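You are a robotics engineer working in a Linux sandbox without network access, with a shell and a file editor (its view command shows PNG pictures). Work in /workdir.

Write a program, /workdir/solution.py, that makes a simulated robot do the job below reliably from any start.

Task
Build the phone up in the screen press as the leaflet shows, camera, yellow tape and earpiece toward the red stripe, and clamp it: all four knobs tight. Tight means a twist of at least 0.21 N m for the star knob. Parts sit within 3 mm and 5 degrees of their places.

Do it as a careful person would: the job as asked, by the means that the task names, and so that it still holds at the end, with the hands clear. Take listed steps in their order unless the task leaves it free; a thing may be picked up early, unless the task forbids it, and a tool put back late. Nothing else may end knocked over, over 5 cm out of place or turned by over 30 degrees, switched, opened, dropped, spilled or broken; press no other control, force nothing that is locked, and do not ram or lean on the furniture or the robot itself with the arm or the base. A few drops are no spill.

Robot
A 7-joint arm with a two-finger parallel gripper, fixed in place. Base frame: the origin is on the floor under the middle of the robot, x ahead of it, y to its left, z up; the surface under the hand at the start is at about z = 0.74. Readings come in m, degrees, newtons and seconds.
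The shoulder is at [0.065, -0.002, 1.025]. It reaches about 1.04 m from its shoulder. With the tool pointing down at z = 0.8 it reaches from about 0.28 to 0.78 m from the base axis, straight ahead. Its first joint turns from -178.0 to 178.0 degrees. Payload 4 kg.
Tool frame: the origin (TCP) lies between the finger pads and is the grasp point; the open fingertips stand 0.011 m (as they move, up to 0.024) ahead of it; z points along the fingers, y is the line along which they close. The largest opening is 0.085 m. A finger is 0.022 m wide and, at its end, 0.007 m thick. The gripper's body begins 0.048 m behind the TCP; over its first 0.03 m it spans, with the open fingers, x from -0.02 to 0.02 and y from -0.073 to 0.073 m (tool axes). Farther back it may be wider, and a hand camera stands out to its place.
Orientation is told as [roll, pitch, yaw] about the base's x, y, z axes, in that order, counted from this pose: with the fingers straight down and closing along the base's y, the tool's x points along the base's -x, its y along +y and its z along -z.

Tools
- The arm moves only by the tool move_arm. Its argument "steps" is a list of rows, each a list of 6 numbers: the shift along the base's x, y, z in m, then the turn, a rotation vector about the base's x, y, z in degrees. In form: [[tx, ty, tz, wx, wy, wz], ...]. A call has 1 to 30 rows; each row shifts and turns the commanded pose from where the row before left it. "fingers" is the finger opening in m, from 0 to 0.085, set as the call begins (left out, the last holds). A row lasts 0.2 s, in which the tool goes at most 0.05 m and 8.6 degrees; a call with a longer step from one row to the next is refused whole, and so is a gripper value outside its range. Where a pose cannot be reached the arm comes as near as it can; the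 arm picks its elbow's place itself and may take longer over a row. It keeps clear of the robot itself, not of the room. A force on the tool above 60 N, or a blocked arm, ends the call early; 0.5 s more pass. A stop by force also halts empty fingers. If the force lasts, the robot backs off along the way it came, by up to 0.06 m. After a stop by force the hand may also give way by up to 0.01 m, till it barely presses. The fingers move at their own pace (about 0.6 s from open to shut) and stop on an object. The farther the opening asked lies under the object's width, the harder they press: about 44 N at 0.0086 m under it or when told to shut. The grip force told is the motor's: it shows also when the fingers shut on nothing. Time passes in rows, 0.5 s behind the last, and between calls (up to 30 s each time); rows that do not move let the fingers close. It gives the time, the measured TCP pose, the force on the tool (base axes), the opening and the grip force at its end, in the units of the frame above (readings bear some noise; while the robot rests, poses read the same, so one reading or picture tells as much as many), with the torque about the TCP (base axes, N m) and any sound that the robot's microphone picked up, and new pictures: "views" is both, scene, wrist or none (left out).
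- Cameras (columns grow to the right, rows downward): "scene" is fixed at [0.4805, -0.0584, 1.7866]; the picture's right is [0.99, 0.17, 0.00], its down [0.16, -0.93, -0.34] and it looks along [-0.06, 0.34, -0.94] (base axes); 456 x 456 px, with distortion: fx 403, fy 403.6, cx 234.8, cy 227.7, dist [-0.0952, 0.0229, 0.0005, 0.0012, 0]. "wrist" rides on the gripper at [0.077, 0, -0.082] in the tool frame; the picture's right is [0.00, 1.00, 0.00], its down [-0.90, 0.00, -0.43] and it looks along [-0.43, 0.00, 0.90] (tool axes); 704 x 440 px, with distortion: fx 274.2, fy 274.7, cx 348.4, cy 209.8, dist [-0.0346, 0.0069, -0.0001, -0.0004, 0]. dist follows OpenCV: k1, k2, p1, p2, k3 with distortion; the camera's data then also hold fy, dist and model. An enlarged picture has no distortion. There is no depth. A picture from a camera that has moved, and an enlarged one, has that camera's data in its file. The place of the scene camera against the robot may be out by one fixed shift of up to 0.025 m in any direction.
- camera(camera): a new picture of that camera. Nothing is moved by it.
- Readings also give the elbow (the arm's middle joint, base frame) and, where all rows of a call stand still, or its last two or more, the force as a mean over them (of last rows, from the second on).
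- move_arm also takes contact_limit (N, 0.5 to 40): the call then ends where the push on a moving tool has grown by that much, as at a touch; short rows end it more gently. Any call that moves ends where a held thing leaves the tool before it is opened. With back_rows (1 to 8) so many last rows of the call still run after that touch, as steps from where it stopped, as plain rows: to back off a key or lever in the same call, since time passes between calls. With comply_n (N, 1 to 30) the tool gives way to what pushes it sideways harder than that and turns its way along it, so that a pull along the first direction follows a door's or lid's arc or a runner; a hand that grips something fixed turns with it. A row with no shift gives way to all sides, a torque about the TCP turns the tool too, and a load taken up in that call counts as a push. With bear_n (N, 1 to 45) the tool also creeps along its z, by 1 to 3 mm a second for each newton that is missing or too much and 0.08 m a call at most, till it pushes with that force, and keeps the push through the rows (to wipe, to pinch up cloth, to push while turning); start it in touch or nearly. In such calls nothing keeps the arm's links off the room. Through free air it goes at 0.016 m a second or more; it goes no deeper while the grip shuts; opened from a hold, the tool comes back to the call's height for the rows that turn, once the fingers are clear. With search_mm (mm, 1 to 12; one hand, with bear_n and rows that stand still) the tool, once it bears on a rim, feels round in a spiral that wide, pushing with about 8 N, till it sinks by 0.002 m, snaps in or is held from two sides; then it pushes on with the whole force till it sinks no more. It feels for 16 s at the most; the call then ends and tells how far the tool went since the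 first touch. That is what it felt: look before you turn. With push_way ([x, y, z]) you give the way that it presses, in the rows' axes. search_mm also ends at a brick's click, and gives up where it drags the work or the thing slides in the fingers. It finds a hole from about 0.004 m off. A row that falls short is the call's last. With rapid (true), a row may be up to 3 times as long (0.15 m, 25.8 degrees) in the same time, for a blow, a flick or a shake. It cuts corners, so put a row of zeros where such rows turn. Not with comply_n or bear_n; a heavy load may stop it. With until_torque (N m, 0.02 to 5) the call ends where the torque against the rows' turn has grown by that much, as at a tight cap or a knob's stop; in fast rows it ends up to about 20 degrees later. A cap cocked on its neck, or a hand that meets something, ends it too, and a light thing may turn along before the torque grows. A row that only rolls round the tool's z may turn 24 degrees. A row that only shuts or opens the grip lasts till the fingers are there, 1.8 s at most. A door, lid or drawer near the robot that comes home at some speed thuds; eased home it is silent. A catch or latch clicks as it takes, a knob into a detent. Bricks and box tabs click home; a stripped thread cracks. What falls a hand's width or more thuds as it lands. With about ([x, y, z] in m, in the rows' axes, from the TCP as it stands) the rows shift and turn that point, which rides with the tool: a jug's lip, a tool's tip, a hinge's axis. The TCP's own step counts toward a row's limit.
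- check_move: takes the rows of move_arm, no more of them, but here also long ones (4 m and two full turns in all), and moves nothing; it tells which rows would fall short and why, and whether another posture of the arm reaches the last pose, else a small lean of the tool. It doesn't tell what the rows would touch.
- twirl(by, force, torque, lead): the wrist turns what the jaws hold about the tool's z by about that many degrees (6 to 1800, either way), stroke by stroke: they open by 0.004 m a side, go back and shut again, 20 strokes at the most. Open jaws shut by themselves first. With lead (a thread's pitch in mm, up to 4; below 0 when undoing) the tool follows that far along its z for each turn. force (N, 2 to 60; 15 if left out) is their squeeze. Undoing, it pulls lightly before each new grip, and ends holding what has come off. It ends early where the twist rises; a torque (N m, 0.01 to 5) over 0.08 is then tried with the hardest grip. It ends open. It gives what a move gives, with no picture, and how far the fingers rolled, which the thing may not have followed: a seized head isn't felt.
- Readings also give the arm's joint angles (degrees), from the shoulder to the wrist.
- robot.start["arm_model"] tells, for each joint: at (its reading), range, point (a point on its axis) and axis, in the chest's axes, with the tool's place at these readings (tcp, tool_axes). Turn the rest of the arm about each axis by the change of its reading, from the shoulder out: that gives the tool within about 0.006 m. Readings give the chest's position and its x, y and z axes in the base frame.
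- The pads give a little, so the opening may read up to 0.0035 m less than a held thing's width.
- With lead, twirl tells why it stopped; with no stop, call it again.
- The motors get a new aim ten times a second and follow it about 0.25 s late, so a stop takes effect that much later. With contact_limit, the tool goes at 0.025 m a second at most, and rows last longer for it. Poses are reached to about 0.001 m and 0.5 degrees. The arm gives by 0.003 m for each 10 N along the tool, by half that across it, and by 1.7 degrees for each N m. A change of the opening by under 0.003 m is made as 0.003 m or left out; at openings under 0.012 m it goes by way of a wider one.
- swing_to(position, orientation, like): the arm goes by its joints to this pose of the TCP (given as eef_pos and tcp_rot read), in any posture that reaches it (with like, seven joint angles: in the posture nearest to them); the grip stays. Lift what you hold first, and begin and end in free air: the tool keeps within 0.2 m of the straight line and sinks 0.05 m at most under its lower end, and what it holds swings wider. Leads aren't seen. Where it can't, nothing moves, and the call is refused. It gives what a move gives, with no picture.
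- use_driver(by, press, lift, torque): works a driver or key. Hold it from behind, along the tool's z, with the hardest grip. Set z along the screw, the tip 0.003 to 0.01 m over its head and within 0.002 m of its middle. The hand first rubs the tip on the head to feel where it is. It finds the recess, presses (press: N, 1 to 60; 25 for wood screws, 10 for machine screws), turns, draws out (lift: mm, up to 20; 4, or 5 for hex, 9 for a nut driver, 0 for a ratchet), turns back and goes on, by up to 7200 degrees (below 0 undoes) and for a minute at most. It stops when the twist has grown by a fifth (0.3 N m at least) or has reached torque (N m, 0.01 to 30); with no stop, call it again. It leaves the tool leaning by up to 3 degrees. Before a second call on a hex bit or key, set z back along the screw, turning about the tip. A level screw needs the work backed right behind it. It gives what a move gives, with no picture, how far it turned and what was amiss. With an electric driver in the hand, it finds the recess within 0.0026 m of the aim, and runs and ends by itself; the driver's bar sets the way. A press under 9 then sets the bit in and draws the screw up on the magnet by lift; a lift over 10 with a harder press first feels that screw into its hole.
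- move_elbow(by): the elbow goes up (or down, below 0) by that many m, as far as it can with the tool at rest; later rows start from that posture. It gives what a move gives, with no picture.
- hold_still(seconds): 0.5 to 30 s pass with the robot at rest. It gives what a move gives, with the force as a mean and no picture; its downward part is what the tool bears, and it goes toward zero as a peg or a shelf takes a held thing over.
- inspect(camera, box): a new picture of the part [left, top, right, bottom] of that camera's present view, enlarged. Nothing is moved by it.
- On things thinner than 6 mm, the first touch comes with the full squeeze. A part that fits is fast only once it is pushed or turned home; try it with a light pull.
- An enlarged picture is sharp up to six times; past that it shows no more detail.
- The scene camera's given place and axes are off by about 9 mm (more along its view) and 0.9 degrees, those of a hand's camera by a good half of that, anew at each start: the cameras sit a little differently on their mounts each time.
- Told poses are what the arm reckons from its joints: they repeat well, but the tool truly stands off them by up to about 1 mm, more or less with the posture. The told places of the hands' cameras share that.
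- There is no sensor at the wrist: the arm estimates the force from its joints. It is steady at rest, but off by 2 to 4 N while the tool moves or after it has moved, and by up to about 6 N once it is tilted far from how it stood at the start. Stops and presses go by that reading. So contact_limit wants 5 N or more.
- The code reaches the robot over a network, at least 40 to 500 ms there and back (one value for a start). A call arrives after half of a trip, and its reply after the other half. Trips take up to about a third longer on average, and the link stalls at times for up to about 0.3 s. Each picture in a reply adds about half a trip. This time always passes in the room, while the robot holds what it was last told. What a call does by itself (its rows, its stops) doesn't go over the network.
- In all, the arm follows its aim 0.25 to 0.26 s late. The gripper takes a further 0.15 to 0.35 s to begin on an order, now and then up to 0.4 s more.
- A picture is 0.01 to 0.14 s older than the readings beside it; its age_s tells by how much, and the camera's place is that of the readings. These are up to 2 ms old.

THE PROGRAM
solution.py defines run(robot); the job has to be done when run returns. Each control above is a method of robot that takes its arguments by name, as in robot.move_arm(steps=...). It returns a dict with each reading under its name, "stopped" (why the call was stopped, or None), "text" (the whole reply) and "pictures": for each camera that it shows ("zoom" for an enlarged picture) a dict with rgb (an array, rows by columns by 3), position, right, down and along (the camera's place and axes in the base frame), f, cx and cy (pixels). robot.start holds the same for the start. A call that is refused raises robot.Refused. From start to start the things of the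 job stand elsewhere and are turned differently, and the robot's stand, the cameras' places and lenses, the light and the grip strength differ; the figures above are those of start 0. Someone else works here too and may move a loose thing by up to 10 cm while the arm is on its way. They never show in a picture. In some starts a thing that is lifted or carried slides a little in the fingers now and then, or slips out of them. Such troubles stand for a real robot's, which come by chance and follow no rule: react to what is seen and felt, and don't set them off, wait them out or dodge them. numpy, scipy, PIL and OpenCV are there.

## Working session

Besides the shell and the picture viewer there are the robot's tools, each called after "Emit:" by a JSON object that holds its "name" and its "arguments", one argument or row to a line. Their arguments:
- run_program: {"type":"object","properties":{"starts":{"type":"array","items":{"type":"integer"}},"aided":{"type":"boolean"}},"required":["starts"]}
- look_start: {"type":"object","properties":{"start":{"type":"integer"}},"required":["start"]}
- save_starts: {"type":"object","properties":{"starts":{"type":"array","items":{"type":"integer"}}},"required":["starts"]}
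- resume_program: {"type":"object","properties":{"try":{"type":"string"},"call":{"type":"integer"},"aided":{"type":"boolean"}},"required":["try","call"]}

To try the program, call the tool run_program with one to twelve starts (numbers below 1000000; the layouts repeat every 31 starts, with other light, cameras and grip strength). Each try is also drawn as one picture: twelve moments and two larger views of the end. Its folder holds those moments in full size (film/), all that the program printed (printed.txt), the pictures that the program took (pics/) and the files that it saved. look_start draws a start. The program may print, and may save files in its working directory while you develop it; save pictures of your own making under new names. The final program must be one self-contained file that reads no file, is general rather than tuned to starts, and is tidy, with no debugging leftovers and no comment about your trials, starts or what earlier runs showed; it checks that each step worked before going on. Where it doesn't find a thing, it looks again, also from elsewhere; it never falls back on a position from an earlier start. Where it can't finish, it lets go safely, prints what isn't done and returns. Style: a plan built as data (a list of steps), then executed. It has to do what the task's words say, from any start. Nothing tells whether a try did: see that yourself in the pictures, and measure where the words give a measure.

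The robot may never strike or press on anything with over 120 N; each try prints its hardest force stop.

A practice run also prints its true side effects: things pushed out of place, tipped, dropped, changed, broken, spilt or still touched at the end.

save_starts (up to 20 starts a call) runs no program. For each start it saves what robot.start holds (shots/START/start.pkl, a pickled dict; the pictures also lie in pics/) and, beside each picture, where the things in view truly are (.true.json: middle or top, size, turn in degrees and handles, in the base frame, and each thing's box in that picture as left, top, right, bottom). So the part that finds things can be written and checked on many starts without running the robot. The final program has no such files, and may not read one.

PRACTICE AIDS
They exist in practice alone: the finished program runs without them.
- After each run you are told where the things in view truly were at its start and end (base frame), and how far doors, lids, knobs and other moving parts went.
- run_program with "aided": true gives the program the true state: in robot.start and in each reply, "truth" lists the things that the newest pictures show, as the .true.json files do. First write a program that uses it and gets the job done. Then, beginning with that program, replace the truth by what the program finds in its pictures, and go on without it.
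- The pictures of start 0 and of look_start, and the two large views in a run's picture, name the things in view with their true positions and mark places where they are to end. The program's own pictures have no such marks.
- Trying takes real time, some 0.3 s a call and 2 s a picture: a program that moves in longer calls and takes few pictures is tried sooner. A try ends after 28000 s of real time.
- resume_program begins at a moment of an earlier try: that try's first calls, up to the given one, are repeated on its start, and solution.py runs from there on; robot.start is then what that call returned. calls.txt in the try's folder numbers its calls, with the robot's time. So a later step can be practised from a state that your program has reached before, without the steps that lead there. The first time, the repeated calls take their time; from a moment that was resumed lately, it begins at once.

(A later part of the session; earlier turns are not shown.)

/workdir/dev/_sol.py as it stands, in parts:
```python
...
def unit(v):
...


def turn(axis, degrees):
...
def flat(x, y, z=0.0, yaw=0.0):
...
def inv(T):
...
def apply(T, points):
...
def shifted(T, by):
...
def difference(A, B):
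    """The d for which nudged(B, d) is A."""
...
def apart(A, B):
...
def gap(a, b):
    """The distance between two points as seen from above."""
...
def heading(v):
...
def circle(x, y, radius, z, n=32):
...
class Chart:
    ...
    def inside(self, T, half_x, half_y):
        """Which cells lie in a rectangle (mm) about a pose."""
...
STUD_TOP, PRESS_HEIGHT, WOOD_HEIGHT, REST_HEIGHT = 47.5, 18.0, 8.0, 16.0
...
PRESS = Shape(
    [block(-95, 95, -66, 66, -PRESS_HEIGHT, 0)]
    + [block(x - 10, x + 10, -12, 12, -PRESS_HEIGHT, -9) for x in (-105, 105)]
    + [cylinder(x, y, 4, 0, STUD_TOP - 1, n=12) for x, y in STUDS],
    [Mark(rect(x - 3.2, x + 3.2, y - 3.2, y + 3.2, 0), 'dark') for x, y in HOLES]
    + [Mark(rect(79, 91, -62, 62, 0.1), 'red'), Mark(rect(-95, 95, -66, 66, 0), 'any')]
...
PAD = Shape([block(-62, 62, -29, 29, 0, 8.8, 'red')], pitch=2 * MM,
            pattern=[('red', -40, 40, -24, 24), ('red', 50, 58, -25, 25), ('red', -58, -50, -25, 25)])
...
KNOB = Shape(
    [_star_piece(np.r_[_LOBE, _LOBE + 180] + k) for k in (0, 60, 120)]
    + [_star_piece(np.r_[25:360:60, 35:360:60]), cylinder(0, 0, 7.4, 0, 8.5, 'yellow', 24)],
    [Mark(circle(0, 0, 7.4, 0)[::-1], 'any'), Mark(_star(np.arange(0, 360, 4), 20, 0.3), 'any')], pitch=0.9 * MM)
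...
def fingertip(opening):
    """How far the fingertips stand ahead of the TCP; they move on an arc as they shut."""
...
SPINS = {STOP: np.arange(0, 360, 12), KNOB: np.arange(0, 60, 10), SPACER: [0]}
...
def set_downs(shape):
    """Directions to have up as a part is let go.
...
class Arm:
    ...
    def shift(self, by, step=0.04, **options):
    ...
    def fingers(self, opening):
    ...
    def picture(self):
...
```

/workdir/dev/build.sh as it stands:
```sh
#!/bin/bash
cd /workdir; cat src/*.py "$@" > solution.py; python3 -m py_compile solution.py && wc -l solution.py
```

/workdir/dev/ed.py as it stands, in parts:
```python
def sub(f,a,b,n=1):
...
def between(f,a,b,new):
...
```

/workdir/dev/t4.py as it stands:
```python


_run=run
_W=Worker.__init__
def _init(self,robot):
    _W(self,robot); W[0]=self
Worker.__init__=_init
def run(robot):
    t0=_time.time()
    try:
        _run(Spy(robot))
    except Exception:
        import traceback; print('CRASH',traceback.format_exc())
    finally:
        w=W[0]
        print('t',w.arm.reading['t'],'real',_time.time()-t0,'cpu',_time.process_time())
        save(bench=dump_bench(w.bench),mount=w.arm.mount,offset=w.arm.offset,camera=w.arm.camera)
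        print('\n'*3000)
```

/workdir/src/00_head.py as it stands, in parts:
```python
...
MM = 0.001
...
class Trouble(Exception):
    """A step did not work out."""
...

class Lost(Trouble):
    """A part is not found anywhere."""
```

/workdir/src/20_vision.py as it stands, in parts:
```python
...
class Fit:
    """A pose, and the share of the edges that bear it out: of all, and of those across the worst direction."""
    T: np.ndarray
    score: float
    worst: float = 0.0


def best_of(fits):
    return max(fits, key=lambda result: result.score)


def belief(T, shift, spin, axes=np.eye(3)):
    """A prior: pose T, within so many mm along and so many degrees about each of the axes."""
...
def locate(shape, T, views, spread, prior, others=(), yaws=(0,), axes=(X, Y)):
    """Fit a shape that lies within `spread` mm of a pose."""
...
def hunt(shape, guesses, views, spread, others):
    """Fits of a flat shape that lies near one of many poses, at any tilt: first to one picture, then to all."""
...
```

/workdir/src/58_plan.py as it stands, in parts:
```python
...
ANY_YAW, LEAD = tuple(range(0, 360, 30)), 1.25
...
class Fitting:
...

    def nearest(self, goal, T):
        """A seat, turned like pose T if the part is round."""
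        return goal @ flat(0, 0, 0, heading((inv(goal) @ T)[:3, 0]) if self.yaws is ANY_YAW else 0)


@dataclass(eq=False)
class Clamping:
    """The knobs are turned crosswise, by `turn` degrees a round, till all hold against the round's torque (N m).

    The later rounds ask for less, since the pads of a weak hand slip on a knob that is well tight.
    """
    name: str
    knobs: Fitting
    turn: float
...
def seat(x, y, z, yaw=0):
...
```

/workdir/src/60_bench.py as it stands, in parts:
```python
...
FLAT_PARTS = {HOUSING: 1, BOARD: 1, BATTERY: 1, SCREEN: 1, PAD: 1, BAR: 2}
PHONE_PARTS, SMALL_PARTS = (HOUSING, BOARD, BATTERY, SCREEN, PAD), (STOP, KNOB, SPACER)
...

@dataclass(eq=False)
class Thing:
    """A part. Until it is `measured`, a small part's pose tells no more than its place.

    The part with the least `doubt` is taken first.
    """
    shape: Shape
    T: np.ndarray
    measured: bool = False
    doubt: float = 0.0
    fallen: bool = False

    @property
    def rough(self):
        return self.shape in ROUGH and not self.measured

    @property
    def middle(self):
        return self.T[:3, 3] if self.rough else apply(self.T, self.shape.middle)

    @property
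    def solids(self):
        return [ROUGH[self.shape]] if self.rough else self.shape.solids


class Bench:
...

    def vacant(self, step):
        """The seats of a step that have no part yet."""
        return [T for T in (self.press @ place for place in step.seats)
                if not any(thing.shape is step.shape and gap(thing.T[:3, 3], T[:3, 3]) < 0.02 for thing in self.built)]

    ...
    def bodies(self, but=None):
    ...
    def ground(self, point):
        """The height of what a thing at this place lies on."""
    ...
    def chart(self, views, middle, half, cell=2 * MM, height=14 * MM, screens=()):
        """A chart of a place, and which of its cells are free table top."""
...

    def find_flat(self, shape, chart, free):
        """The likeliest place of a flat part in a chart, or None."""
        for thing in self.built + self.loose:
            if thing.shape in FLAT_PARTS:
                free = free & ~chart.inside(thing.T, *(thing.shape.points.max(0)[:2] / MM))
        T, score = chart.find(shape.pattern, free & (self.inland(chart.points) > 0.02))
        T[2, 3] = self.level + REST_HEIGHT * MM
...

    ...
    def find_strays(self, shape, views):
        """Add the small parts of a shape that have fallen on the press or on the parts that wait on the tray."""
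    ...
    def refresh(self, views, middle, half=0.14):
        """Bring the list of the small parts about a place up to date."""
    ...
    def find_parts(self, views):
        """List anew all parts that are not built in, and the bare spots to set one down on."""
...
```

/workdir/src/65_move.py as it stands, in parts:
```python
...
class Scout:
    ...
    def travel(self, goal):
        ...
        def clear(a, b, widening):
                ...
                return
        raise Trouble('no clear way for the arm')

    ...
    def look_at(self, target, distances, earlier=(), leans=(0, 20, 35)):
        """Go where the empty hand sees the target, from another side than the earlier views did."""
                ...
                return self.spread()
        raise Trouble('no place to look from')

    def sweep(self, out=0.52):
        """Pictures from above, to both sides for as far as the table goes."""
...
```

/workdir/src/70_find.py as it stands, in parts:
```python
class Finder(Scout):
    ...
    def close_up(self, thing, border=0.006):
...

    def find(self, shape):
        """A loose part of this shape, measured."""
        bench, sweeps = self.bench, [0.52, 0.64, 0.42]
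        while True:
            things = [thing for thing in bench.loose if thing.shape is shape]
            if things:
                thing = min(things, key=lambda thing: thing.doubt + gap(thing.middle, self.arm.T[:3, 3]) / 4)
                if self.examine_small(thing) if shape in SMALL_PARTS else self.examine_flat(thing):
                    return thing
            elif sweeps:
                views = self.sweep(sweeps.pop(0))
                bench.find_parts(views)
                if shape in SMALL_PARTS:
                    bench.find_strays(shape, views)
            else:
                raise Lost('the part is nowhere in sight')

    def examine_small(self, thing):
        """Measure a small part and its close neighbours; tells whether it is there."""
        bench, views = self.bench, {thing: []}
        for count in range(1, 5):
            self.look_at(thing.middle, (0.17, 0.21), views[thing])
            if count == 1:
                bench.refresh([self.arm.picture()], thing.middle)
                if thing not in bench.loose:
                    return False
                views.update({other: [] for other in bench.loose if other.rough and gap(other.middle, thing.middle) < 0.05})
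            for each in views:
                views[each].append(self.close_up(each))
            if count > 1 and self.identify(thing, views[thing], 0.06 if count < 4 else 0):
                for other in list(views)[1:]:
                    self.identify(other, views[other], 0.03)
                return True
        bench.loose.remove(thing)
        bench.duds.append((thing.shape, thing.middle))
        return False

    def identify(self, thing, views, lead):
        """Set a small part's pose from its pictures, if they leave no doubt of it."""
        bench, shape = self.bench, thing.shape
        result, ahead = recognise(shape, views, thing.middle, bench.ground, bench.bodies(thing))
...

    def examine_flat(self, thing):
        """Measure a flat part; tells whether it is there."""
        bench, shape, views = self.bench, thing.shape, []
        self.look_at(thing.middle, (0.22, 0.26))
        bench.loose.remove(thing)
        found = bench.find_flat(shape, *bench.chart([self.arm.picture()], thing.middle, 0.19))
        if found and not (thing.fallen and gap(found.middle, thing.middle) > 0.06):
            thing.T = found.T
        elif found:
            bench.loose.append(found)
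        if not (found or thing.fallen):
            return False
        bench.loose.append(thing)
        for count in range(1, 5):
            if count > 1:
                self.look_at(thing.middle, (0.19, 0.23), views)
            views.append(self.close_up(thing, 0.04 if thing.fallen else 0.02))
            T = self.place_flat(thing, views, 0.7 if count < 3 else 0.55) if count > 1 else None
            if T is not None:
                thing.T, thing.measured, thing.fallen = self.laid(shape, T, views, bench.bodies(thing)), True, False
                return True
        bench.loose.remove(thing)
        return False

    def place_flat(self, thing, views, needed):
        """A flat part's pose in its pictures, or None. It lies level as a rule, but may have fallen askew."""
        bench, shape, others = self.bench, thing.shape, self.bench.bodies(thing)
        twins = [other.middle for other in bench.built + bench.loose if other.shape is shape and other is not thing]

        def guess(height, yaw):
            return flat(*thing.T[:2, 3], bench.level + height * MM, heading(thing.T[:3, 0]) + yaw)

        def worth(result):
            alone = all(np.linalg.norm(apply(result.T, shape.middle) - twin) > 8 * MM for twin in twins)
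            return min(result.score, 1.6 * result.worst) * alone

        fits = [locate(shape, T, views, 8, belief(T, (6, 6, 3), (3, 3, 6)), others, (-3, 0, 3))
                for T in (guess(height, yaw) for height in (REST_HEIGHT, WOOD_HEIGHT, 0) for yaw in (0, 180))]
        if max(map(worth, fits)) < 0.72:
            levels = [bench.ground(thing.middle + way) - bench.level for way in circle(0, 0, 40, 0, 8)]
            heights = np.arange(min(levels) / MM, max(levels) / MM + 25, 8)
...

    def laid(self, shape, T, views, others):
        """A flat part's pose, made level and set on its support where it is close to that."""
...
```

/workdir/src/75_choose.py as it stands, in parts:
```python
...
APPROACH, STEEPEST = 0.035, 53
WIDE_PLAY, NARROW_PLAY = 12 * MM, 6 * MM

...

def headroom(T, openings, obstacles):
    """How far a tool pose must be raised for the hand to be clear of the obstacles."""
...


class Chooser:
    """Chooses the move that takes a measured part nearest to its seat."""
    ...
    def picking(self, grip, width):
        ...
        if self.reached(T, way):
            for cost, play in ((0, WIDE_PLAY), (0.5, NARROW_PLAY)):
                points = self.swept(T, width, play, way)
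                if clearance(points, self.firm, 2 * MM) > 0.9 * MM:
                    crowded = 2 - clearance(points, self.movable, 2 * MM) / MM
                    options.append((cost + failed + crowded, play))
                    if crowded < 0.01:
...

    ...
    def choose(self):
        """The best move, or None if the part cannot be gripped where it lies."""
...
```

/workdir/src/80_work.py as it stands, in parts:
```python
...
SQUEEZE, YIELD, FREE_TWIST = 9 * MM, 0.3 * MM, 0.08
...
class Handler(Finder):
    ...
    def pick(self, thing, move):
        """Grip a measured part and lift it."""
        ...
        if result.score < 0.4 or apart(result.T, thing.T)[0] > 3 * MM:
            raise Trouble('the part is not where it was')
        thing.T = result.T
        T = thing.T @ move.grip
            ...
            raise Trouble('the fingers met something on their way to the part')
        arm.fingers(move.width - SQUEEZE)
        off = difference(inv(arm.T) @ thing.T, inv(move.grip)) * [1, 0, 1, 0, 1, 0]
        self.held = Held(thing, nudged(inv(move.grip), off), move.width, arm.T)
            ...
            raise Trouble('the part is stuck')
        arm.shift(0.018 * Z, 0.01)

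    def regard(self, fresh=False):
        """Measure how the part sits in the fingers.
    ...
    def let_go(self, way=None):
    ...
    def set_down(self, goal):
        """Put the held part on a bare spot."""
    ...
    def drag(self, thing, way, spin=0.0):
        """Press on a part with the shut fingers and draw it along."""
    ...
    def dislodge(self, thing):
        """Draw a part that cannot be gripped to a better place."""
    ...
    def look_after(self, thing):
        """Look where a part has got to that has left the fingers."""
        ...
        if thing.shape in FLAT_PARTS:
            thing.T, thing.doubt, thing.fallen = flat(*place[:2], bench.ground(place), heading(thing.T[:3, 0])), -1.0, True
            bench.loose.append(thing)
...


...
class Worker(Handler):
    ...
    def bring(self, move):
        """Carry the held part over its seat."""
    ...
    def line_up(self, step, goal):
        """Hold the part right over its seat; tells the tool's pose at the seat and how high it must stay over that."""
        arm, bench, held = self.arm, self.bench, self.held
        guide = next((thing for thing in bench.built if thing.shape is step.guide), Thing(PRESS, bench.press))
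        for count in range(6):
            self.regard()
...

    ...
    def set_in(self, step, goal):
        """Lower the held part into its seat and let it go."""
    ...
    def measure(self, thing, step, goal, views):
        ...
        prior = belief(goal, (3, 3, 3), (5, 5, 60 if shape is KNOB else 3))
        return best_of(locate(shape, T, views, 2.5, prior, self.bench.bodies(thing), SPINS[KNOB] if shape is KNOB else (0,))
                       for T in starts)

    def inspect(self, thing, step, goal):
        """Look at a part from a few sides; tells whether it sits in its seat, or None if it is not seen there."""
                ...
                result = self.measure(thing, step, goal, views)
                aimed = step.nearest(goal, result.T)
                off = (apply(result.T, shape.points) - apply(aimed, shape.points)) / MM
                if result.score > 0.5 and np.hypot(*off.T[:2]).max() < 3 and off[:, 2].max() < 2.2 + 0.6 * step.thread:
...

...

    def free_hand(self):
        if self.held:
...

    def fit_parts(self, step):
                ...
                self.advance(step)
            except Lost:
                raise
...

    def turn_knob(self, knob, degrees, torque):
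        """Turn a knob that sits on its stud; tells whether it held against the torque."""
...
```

```bash
cd /workdir && cat dev/t11.py; grep -rn "inv(guide" old/ 2>/dev/null | cut -c1-220; grep -h -B1 -A0 "inspect" runs/034*/printed.txt runs/031*/printed.txt | grep measure | head -0; for r in runs/034_start0 runs/034_start3 runs/034_start7 runs/031_start8 runs/031_start9; do echo $r; awk '/done: corner stops/,/done: screen/' $r/printed.txt | grep -E "measure|let_go|done|lower" | cut -c1-150; done
```

```text
def run(robot):
    w=resumed(robot,0.0368); arm=w.arm; b=w.bench
    def tipz(): return (arm.T[2,3]-fingertip(arm.opening)-b.level)*1e3
    def rep(s): arm.rest(); print('  ',s,'tip %.2f op %.1f'%(tipz(),arm.opening*1e3),'F',arm.force,'grip',arm.reading['gripper_force'])
    def again():
        th.fallen=True; th.T=flat(*th.T[:2,3],b.level,heading(th.T[:3,0]))
        if th not in b.loose: b.loose.append(th)
        w.examine_flat(th)
    def pinch(name,axis,width,play,tips,middle=0,lean=0):
        print('==',name)
        g=grips_at(axis,turn(axis,lean)@-Z,np.array([middle*np.abs(np.cross(axis,Z))+tips*Z]),width,[0])
        T=min((th.T@p for p in g.poses),key=lambda T:abs(arm.chain.posture(T)[6]) if arm.chain.posture(T) is not None else 999)
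        T=shifted(T,Z*11*MM*abs(np.sin(np.radians(lean))))
        arm.fingers((width+play)*MM); w.travel(shifted(T,0.03*Z)); arm.line(shifted(T,0.004*Z),0.01); arm.settle(shifted(T,0.004*Z),0.3*MM); arm.line(T,1*MM); rep('down')
        arm.fingers((width-9)*MM); rep('shut'); arm.shift(0.015*Z,0.003); rep('up'); arm.zoom(apply(th.T,BOARD.points),0.02)
        arm.line(shifted(T,0.002*Z),0.003); arm.fingers((width+8)*MM); arm.shift(0.04*Z); again()
    try:
        th=w.held.thing
        sp=[p for p,s in b.spots if s>0.055 and b.ground(p)==b.level]; p=min(sp,key=lambda p:b.awkwardness(p,0.1)); print('spot',p)
        goal=flat(p[0],p[1],b.level+0.007,heading(th.T[:3,0])+heading(w.outward(p))-heading(w.outward(th.middle)))
        w.set_down(goal); again()
        for name,pt in (('table',[-35,0,0]),('shield',[-5,0,0])):
            T=pose(turn(Z,heading(th.T[:3,0]))@DOWN,apply(th.T,np.array(pt)*MM)+Z*(fingertip(0)+0.008)); 
            if arm.chain.posture(T) is None: T=T@flat(0,0,0,180)
            arm.fingers(0); w.travel(shifted(T,0.03*Z)); arm.line(T,0.01); rep(name)
            for k in range(5): arm.shift(-0.002*Z,0.001); rep(name)
            arm.shift(0.04*Z)
        again()
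        pinch('shield Y tips 1.0',Y,44,3,1.0,-5)
        pinch('shield Y tips 0',Y,44,3,0,-5)
        pinch('edge Y tips 0',Y,50,4,0)
        pinch('edge Y tips -1',Y,50,4,-1)
        pinch('edge X tips -0.5',X,36.8,4,-0.5)
        pinch('edge X tips -1.5',X,36.8,4,-1.5)
    except Exception as e:
        import traceback; print('CRASH',traceback.format_exc())
    finally:
        save(bench=dump_bench(w.bench),mount=w.arm.mount,offset=w.arm.offset,camera=w.arm.camera); print('\n'*3000)
_note=Arm.note
def note(self,reading,still=False):
    try: return _note(self,reading,still)
    except Slip: print('   SLIP'); return reading
Arm.note=note
old/src_039/80_work.py:186:            T = self.sight(guide) @ inv(guide.T) @ goal @ inv(held.T)
old/src_033/80_work.py:147:            T = self.sight(guide) @ inv(guide.T) @ goal @ inv(held.T)
runs/034_start0
done: corner stops
 lower #286 p81 short 0.9 lag [0.55 0.11 0.87] F [ 0.6 -0.1  1.3]
 let_go #288 [0.2 0.6 5.1] yaw -0.2 tilt 0.1 F [ 0.5 -0.1  1.3]
 measure #301 p86 0.95 high 0.7 [0.34 0.43 0.52] [-0.2 -0.1 -0.1]
done: housing
 lower #344 p100 short 0.2 lag [ 0.39 -0.52 -0.04] F [-0.5  0.5 -0.1]
 let_go #345 [39.7  0.  15.3] yaw -0.2 tilt 0.1 F [-0.5  0.5 -0.1]
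 measure #357 p105 0.93 high 0.4 [ 0.44 -0.29  0.32] [ 0.1 -0.1 -0. ]
done: logic board
 lower #388 p115 short 1.2 lag [-0.04 -0.27  0.41] F [0.3 1.  0.9]
 let_go #389 [-12.6  -0.   12. ] yaw 0.1 tilt 0.1 F [0.3 1.  0.9]
 measure #402 p120 0.92 high -0.2 [-0.18 -0.31 -0.24] [-0.2 -0.   0.2]
done: battery
 lower #435 p130 short 0.4 lag [ 0.42 -0.01  0.37] F [0.1 0.5 0.5]
 let_go #437 [-0.2  0.4 15.3] yaw 0.0 tilt 0.2 F [0.1 0.5 0.4]
 measure #450 p135 0.98 high 0.5 [0.31 0.15 0.39] [-0.2  0.   0. ]
done: screen
runs/034_start3
done: corner stops
 lower #294 p85 short 0.7 lag [0.09 0.07 0.33] F [-0.1 -0.7 -1.1]
 let_go #296 [ 0.5 -0.1  5.2] yaw 0.1 tilt 0.1 F [-0.1 -0.6 -1.2]
 measure #309 p90 0.96 high 0.5 [0.18 0.11 0.3 ] [0.1 0.2 0.3]
done: housing
 lower #349 p100 short 0.1 lag [-1.01 -0.17  0.42] F [ 0.9 -0.8 -1.3]
 let_go #350 [39.6 -0.7 15.3] yaw -0.3 tilt 0.2 F [ 0.9 -0.8 -1.3]
 measure #362 p105 0.93 high 0.4 [-0.03  0.01  0.29] [-0.  -0.3 -0.2]
done: logic board
 lower #393 p115 short 0.0 lag [ 0.14 -0.05 -0.03] F [ 0.5 -1.5 -0.6]
 let_go #394 [-12.9  -0.1  14.2] yaw 0.2 tilt 0.1 F [ 0.5 -1.5 -0.6]
 measure #406 p120 0.95 high -0.0 [-0.06  0.21 -0.22] [ 0.1 -0.2  1.2]
done: battery
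 lower #438 p130 short 0.0 lag [ 0.12 -0.5   0.02] F [ 0.3 -1.4 -1.3]
 let_go #440 [ 0.3 -0.1 15.7] yaw 0.2 tilt 0.0 F [ 0.2 -1.4 -1.3]
 measure #453 p135 0.95 high 0.5 [0.4  0.04 0.28] [-0.2  0.1  0.3]
done: screen
runs/034_start7
done: corner stops
 lower #286 p79 short 0.4 lag [0.23 0.01 0.37] F [-0.4 -0.2  0.4]
 let_go #288 [0.1 0.4 4.5] yaw 0.2 tilt 0.1 F [-0.3 -0.2  0.4]
 measure #301 p84 0.97 high 0.7 [ 0.46 -0.37  0.52] [-0.2  0.1  0.2]
done: housing
 lower #338 p96 short -0.3 lag [-0.93 -0.26 -0.21] F [-0.3  1.  -0.6]
 let_go #339 [39.1  0.1 14.9] yaw -0.0 tilt 0.2 F [-0.3  1.  -0.6]
 measure #351 p101 0.94 high 0.1 [0.22 0.19 0.04] [-0.1  0.1  1.3]
done: logic board
 lower #382 p111 short -0.2 lag [-0.26 -0.18 -0.17] F [-1.2  0.6  0.1]
 let_go #383 [-13.   -0.2  13.6] yaw 0.5 tilt 0.2 F [-1.2  0.6  0.1]
 measure #395 p116 0.98 high -0.1 [-0.51  0.41 -0.1 ] [-0.   0.   0.4]
done: battery
 lower #427 p126 short 0.2 lag [0.17 0.15 0.24] F [-1.6  0.9  0.2]
 let_go #429 [-0.1  0.2 15.7] yaw 0.3 tilt 0.3 F [-1.6  0.9  0.1]
 measure #442 p131 0.91 high 0.6 [0.26 0.24 0.41] [-0.2  0.1  0.3]
done: screen
runs/031_start8
runs/031_start9
```

```bash
cd /workdir/dev && cat > e40.py <<'EOF'
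from ed import *
# trust
sub('20_vision.py','''    worst: float = 0.0

''','''    worst: float = 0.0

    @property
    def trust(self):
        return min(self.score, 1.6 * self.worst)

''')
sub('00_head.py','''class Lost(Trouble):
    """A part is not found anywhere."""
''','''class Blocked(Trouble):
    """The arm cannot get to a place."""


class Hopeless(Trouble):
    """Trying again would not help."""
''')
sub('65_move.py',"raise Trouble('no clear way for the arm')","raise Blocked('no clear way for the arm')")
sub('65_move.py',"raise Trouble('no place to look from')","raise Blocked('no place to look from')")
# plan
between('58_plan.py','    def nearest(self, goal, T):','@dataclass(eq=False)\nclass Clamping','''    def nearest(self, goal, T):
        """A seat, turned as near to pose T as leaves the part the same."""
        way = (inv(goal) @ T)[:3, 0]
        yaws = [heading(way)] if self.yaws is ANY_YAW else self.yaws
        return goal @ flat(0, 0, 0, max(yaws, key=lambda yaw: turn(Z, yaw)[:, 0] @ way))

    def holds(self, goal, T):
        """Whether a part at pose T sits in a seat."""
        off = (apply(T, self.shape.points) - apply(self.nearest(goal, T), self.shape.points)) / MM
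        return np.hypot(*off.T[:2]).max() < 3 and off[:, 2].max() < 2.2 + 0.6 * self.thread


''')
# bench
sub('60_bench.py','''    The part with the least `doubt` is taken first.
''','''    The part with the least `doubt` is taken first. `tries` counts the attempts since it was last lifted.
''')
sub('60_bench.py','    fallen: bool = False\n','    tries: int = 0\n')
sub('60_bench.py','''    def vacant(self, step):
        """The seats of a step that have no part yet."""
        return [T for T in (self.press @ place for place in step.seats)
''','''    def guide(self, step):
        return next((thing for thing in self.built if thing.shape is step.guide), Thing(PRESS, self.press))

    def vacant(self, step):
        """The seats of a step that have no part yet."""
        return [T for T in (self.guide(step).T @ place for place in step.seats)
''')
sub('60_bench.py','''    def find_flat(self, shape, chart, free):''','''    def find_flat(self, shape, chart, free, but=None):''')
sub('60_bench.py','''            if thing.shape in FLAT_PARTS:
                free = free & ~chart.inside(''','''            if thing.shape in FLAT_PARTS and thing is not but:
                free = free & ~chart.inside(''')
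# finder
between('70_find.py','    def find(self, shape):','    def identify(','''    def find(self, shape):
        """A loose part of this shape, measured."""
        bench, sweeps = self.bench, [0.52, 0.64, 0.42]
        while True:
            things = [thing for thing in bench.loose if thing.shape is shape]
            if things:
                thing = min(things, key=lambda each: each.doubt + 0.3 * each.tries + gap(each.middle, self.arm.T[:3, 3]) / 4)
                if self.examine(thing):
                    return thing
            elif sweeps:
                views = self.sweep(sweeps.pop(0))
                bench.find_parts(views)
                if shape in SMALL_PARTS:
                    bench.find_strays(shape, views)
            else:
                raise Hopeless('the part is nowhere in sight')

    def examine(self, thing):
        """Measure a part, or else strike it off the list; tells whether it is there."""
        try:
            if self.examine_small(thing) if thing.shape in SMALL_PARTS else self.examine_flat(thing):
                return True
        except Blocked as trouble:
            print(f'looking for a part: {trouble}')
        if thing in self.bench.loose:
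            self.bench.loose.remove(thing)
            self.bench.duds.append((thing.shape, thing.middle))
        return False

    def examine_small(self, thing):
        """Measure a small part and its close neighbours; tells whether it is there."""
        bench, views = self.bench, {thing: []}
        for count in range(1, 5):
            self.look_at(thing.middle, (0.17, 0.21), views[thing])
            if count == 1:
                bench.refresh([self.arm.picture()], thing.middle)
                if thing not in bench.loose:
                    return False
                views.update({other: [] for other in bench.loose if other.rough and gap(other.middle, thing.middle) < 0.05})
            for each in views:
                views[each].append(self.close_up(each))
            if count > 1 and self.identify(thing, views[thing], 0.06 if count < 4 else 0):
                for other in list(views)[1:]:
                    self.identify(other, views[other], 0.03)
                return True
        return False

''')
between('70_find.py','    def examine_flat(self, thing):','    def laid(','''    def examine_flat(self, thing):
        """Look for a flat part where its colours show and where it was last; tells whether it is there."""
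        bench, places = self.bench, [(thing.T, 0.04)]
        self.look_at(thing.middle, (0.22, 0.26))
        found = bench.find_flat(thing.shape, *bench.chart([self.arm.picture()], thing.middle, 0.19), thing)
        if found:
            places.insert(thing.measured, (found.T, 0.02))
        for number, (place, border) in enumerate(places):
            thing.T, views = place, []
            for count in range(1, 5):
                if number or count > 1:
                    self.look_at(thing.middle, (0.19, 0.23), views)
                views.append(self.close_up(thing, border))
                T = self.place_flat(thing, views, 0.7 if count < 3 else 0.55) if count > 1 else None
                if T is not None:
                    thing.T, thing.measured = self.laid(thing.shape, T, views, bench.bodies(thing)), True
                    return True
        return False

    def place_flat(self, thing, views, needed):
        """A flat part's pose in its pictures, or None. It lies level as a rule, but may have fallen askew."""
        bench, shape, others = self.bench, thing.shape, self.bench.bodies(thing)
        twins = [other.middle for other in bench.built + bench.loose if other.shape is shape and other is not thing]

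        def guess(height, yaw):
            return flat(*thing.T[:2, 3], bench.level + height * MM, heading(thing.T[:3, 0]) + yaw)

        def worth(result):
            return result.trust * all(np.linalg.norm(apply(result.T, shape.middle) - twin) > 8 * MM for twin in twins)

        starts = [guess(height, yaw) for height in (REST_HEIGHT, WOOD_HEIGHT, 0) for yaw in (0, 180)]
        fits = [locate(shape, T, views, 8, belief(T, (6, 6, 3), (3, 3, 6)), others, (-3, 0, 3))
                for T in starts + [thing.T] * thing.measured]
        if max(map(worth, fits)) < 0.72:
            levels = [bench.ground(thing.middle + way) - bench.level for way in circle(0, 0, 40, 0, 8)]
            heights = np.arange(min(levels) / MM, max(levels) / MM + 25, 8)
            fits += hunt(shape, [guess(height, yaw) for height in heights for yaw in range(-24, 25, 3)], views, 30, others)
        best = max(fits, key=worth)
        return best.T if worth(best) > needed else None

''')
# chooser
sub('75_choose.py','WIDE_PLAY, NARROW_PLAY = 12 * MM, 6 * MM','WIDE_PLAY, NARROW_PLAY, CLOSE_PLAY = 12 * MM, 6 * MM, 4 * MM')
sub('75_choose.py','''def headroom(''','''def shallow(shape, grip, width):
    """Whether a grip catches so little of a flat part that the fingertips have to bear on what is beside it."""
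    return shape in FLAT_PARTS and shape.points[:, 2].max() - apply(grip, fingertip(width) * Z)[2] < 4.5 * MM


def headroom(''')
sub('75_choose.py','''            for cost, play in ((0, WIDE_PLAY), (0.5, NARROW_PLAY)):
''','''            for cost, play in enumerate([CLOSE_PLAY] if shallow(self.thing.shape, grip, width) else [WIDE_PLAY, NARROW_PLAY]):
''')
sub('75_choose.py','options.append((cost + failed + crowded, play))','options.append((cost / 2 + failed + crowded, play))')
# handler
sub('80_work.py','''            raise Trouble('the part is not where it was')
''','''            thing.measured = False
            raise Trouble('the part is not where it was')
''')
sub('80_work.py','''        arm.fingers(move.width - SQUEEZE)
''','''        if shallow(shape, move.grip, move.width):
            arm.shift(-3.5 * MM * Z, 0.5 * MM, contact_limit=5)
        arm.fingers(move.width - SQUEEZE)
''')
sub('80_work.py','''        arm.shift(0.018 * Z, 0.01)
''','''        arm.shift(0.018 * Z, 0.01)
        thing.tries = 0
''')
sub('80_work.py','''thing.T, thing.doubt, thing.fallen = flat(*place[:2], bench.ground(place), heading(thing.T[:3, 0])), -1.0, True''',
 '''thing.T, thing.measured, thing.doubt = flat(*place[:2], bench.ground(place), heading(thing.T[:3, 0])), False, -1.0''')
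sub('80_work.py','''        arm, bench, held = self.arm, self.bench, self.held
        guide = next((thing for thing in bench.built if thing.shape is step.guide), Thing(PRESS, bench.press))
''','''        arm, bench, held, guide = self.arm, self.bench, self.held, self.bench.guide(step)
''')
sub('80_work.py','''        return best_of(locate(shape, T, views, 2.5, prior, self.bench.bodies(thing), SPINS[KNOB] if shape is KNOB else (0,))
                       for T in starts)
''','''        others, yaws = self.bench.bodies(thing), SPINS[KNOB] if shape is KNOB else (0,)
        return max((locate(shape, T, views, 2.5, prior, others, yaws) for T in starts), key=lambda result: result.trust)
''')
between('80_work.py','''                aimed = step.nearest(goal, result.T)
''','''    def free_hand(''','''                if result.trust > 0.5 and step.holds(goal, result.T):
                    thing.T = shifted(step.nearest(goal, result.T), (result.T - goal)[:3, 3] * [1, 1, shape is KNOB])
                    return True
                if result.trust > 0.5 and count > 2:
                    thing.T = result.T
                    return False

    def check(self, thing, step, goal):
        """See to it that a part sits in its seat, and list it as built in."""
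        bench, thing.T = self.bench, goal
        bench.built.append(thing)
        seated = self.inspect(thing, step, goal)
        for _ in range(4):
            if seated is False and step.thread and gap(thing.T[:3, 3], goal[:3, 3]) < 3 * MM:
                self.turn_knob(thing, 720, FREE_TWIST)
                seated = self.inspect(thing, step, goal)
        if seated:
            return bench.set_downs.clear()
        bench.built.remove(thing)
        if seated is None:
            self.look_after(thing)
        else:
            bench.loose.append(thing)
        raise Trouble('the part does not sit in its seat')

    def coax(self, thing, step, goal):
        """Draw a flat part that rides on a rim into its seat."""
        if not step.holds(goal, thing.T):
            d = difference(goal, thing.T)
            self.drag(thing, (d[:3] + unit(d[:3] * [1, 1, 0]) * 1.5 * MM) * [1, 1, 0], np.degrees(d[5]))
        self.bench.loose.remove(thing)
        self.check(thing, step, goal)

    def carry(self, thing, step, move):
        """Make a move, and see where the part ends."""
        self.bench.failed_grips.append(thing.T @ move.grip)
        try:
            self.pick(thing, move)
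            if move.final:
                self.bring(move)
                self.set_in(step, move.goal)
            else:
                self.bench.set_downs.append((move.grip[:3, 1], move.goal[2, :3]))
                self.set_down(move.goal)
        except Slip:
            if self.held:
                self.let_go(0.05 * Z)
            if not move.final or gap(thing.T[:3, 3], move.goal[:3, 3]) > 0.015:
                self.look_after(thing)
                raise
        self.bench.failed_grips.pop()
        if move.final:
            self.check(thing, step, move.goal)

    def advance(self, step):
        """Take one part of a step to its seat, or to where it can be gripped better."""
        thing = self.find(step.shape)
        thing.tries += 1
        if thing.tries > 12:
            raise Hopeless('the part cannot be got hold of')
        goal = step.nearest(self.bench.vacant(step)[0], thing.T)
        slides = thing.shape is not PAD and thing.tries < 6 and np.less(apart(thing.T, goal), (0.045, 20)).all()
        if thing.shape in PHONE_PARTS and (slides or step.holds(goal, thing.T)):
            return self.coax(thing, step, goal)
        move = Chooser(self.arm.chain, self.bench, thing, step).choose()
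        return self.carry(thing, step, move) if move else self.dislodge(thing)

''')
sub('80_work.py','except Lost:','except Hopeless:')
EOF
python3 e40.py && cd .. && grep -n "fallen\|Lost" src/*.py dev/rec.py dev/mkres.py dev/off.py dev/viz.py; dev/build.sh dev/rec.py dev/t9.py dev/t4.py; cat dev/mkres.py
```

```text
src/60_bench.py:165:        """Add the small parts of a shape that have fallen on the press or on the parts that wait on the tray."""
src/70_find.py:90:        """A flat part's pose in its pictures, or None. It lies level as a rule, but may have fallen askew."""
2515 solution.py
# mkres.py RUN CALL -> dev/_state.py : state of the program at that call
import sys,pickle,base64,zlib,glob,re,os
import numpy as np
run=sorted(glob.glob('/workdir/runs/%s*'%sys.argv[1]))[0]; call=int(sys.argv[2])
L=pickle.load(open(run+'/log.pkl','rb')); E=pickle.load(open(run+'/extra.pkl','rb'))
n=int(re.search(r'start(\d+)',run).group(1))
st=E.get('start') or pickle.load(open('/workdir/shots/%d/start.pkl'%n,'rb'))
st=dict(st); pic=dict(st['pictures']['wrist']); pic['rgb']=np.zeros_like(pic['rgb']); st['pictures']={'wrist':pic}
l=next((l for l in L if l['call']>call),L[-1])
d=dict(start=st,bench=dict(l['bench'],spots=E['bench']['spots']),held=l['held'],mount=l['mount'],call=call,offset=E['offset'],camera=E['camera'])
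print(l['tag'],l['call'],l['held'] and l['held'][0],[t[0] for t in d['bench']['built']],[t[0] for t in d['bench']['loose']])
open('/workdir/dev/_state.py','w').write('''
import base64,zlib
STATE=pickle.loads(zlib.decompress(base64.b64decode(%r)))
def resumed(robot,width=None):
    spy=Spy(robot); spy.start=STATE['start']; w=W[0]=Worker(spy); b,d=w.bench,STATE['bench']; G=globals()
    b.level,b.outline,b.spots=d['level'],d['outline'],d['spots']
    b.fixtures={G[k]:v for k,v in d['fixtures'].items()}
    b.loose=[Thing(G[k],T,m) for k,T,m in d['loose']]; b.built=[Thing(G[k],T,m) for k,T,m in d['built']]
    w.arm.mount,w.arm.offset,w.arm.camera=STATE['mount'],STATE['offset'],STATE['camera']; CALLS[0]=STATE['call']; w.arm.rest(); w.arm.aim=w.arm.T
    if STATE['held']: w.held=Held(Thing(G[STATE['held'][0]],w.arm.T@STATE['held'][1],True),STATE['held'][1],width or w.arm.opening,w.arm.T)
    return w
'''%base64.b64encode(zlib.compress(pickle.dumps(d))).decode())
```

```bash
cd /workdir && dev/build.sh dev/rec.py dev/t4.py && python3 -m pyflakes solution.py 2>/dev/null | head
```

```text
2478 solution.py
```

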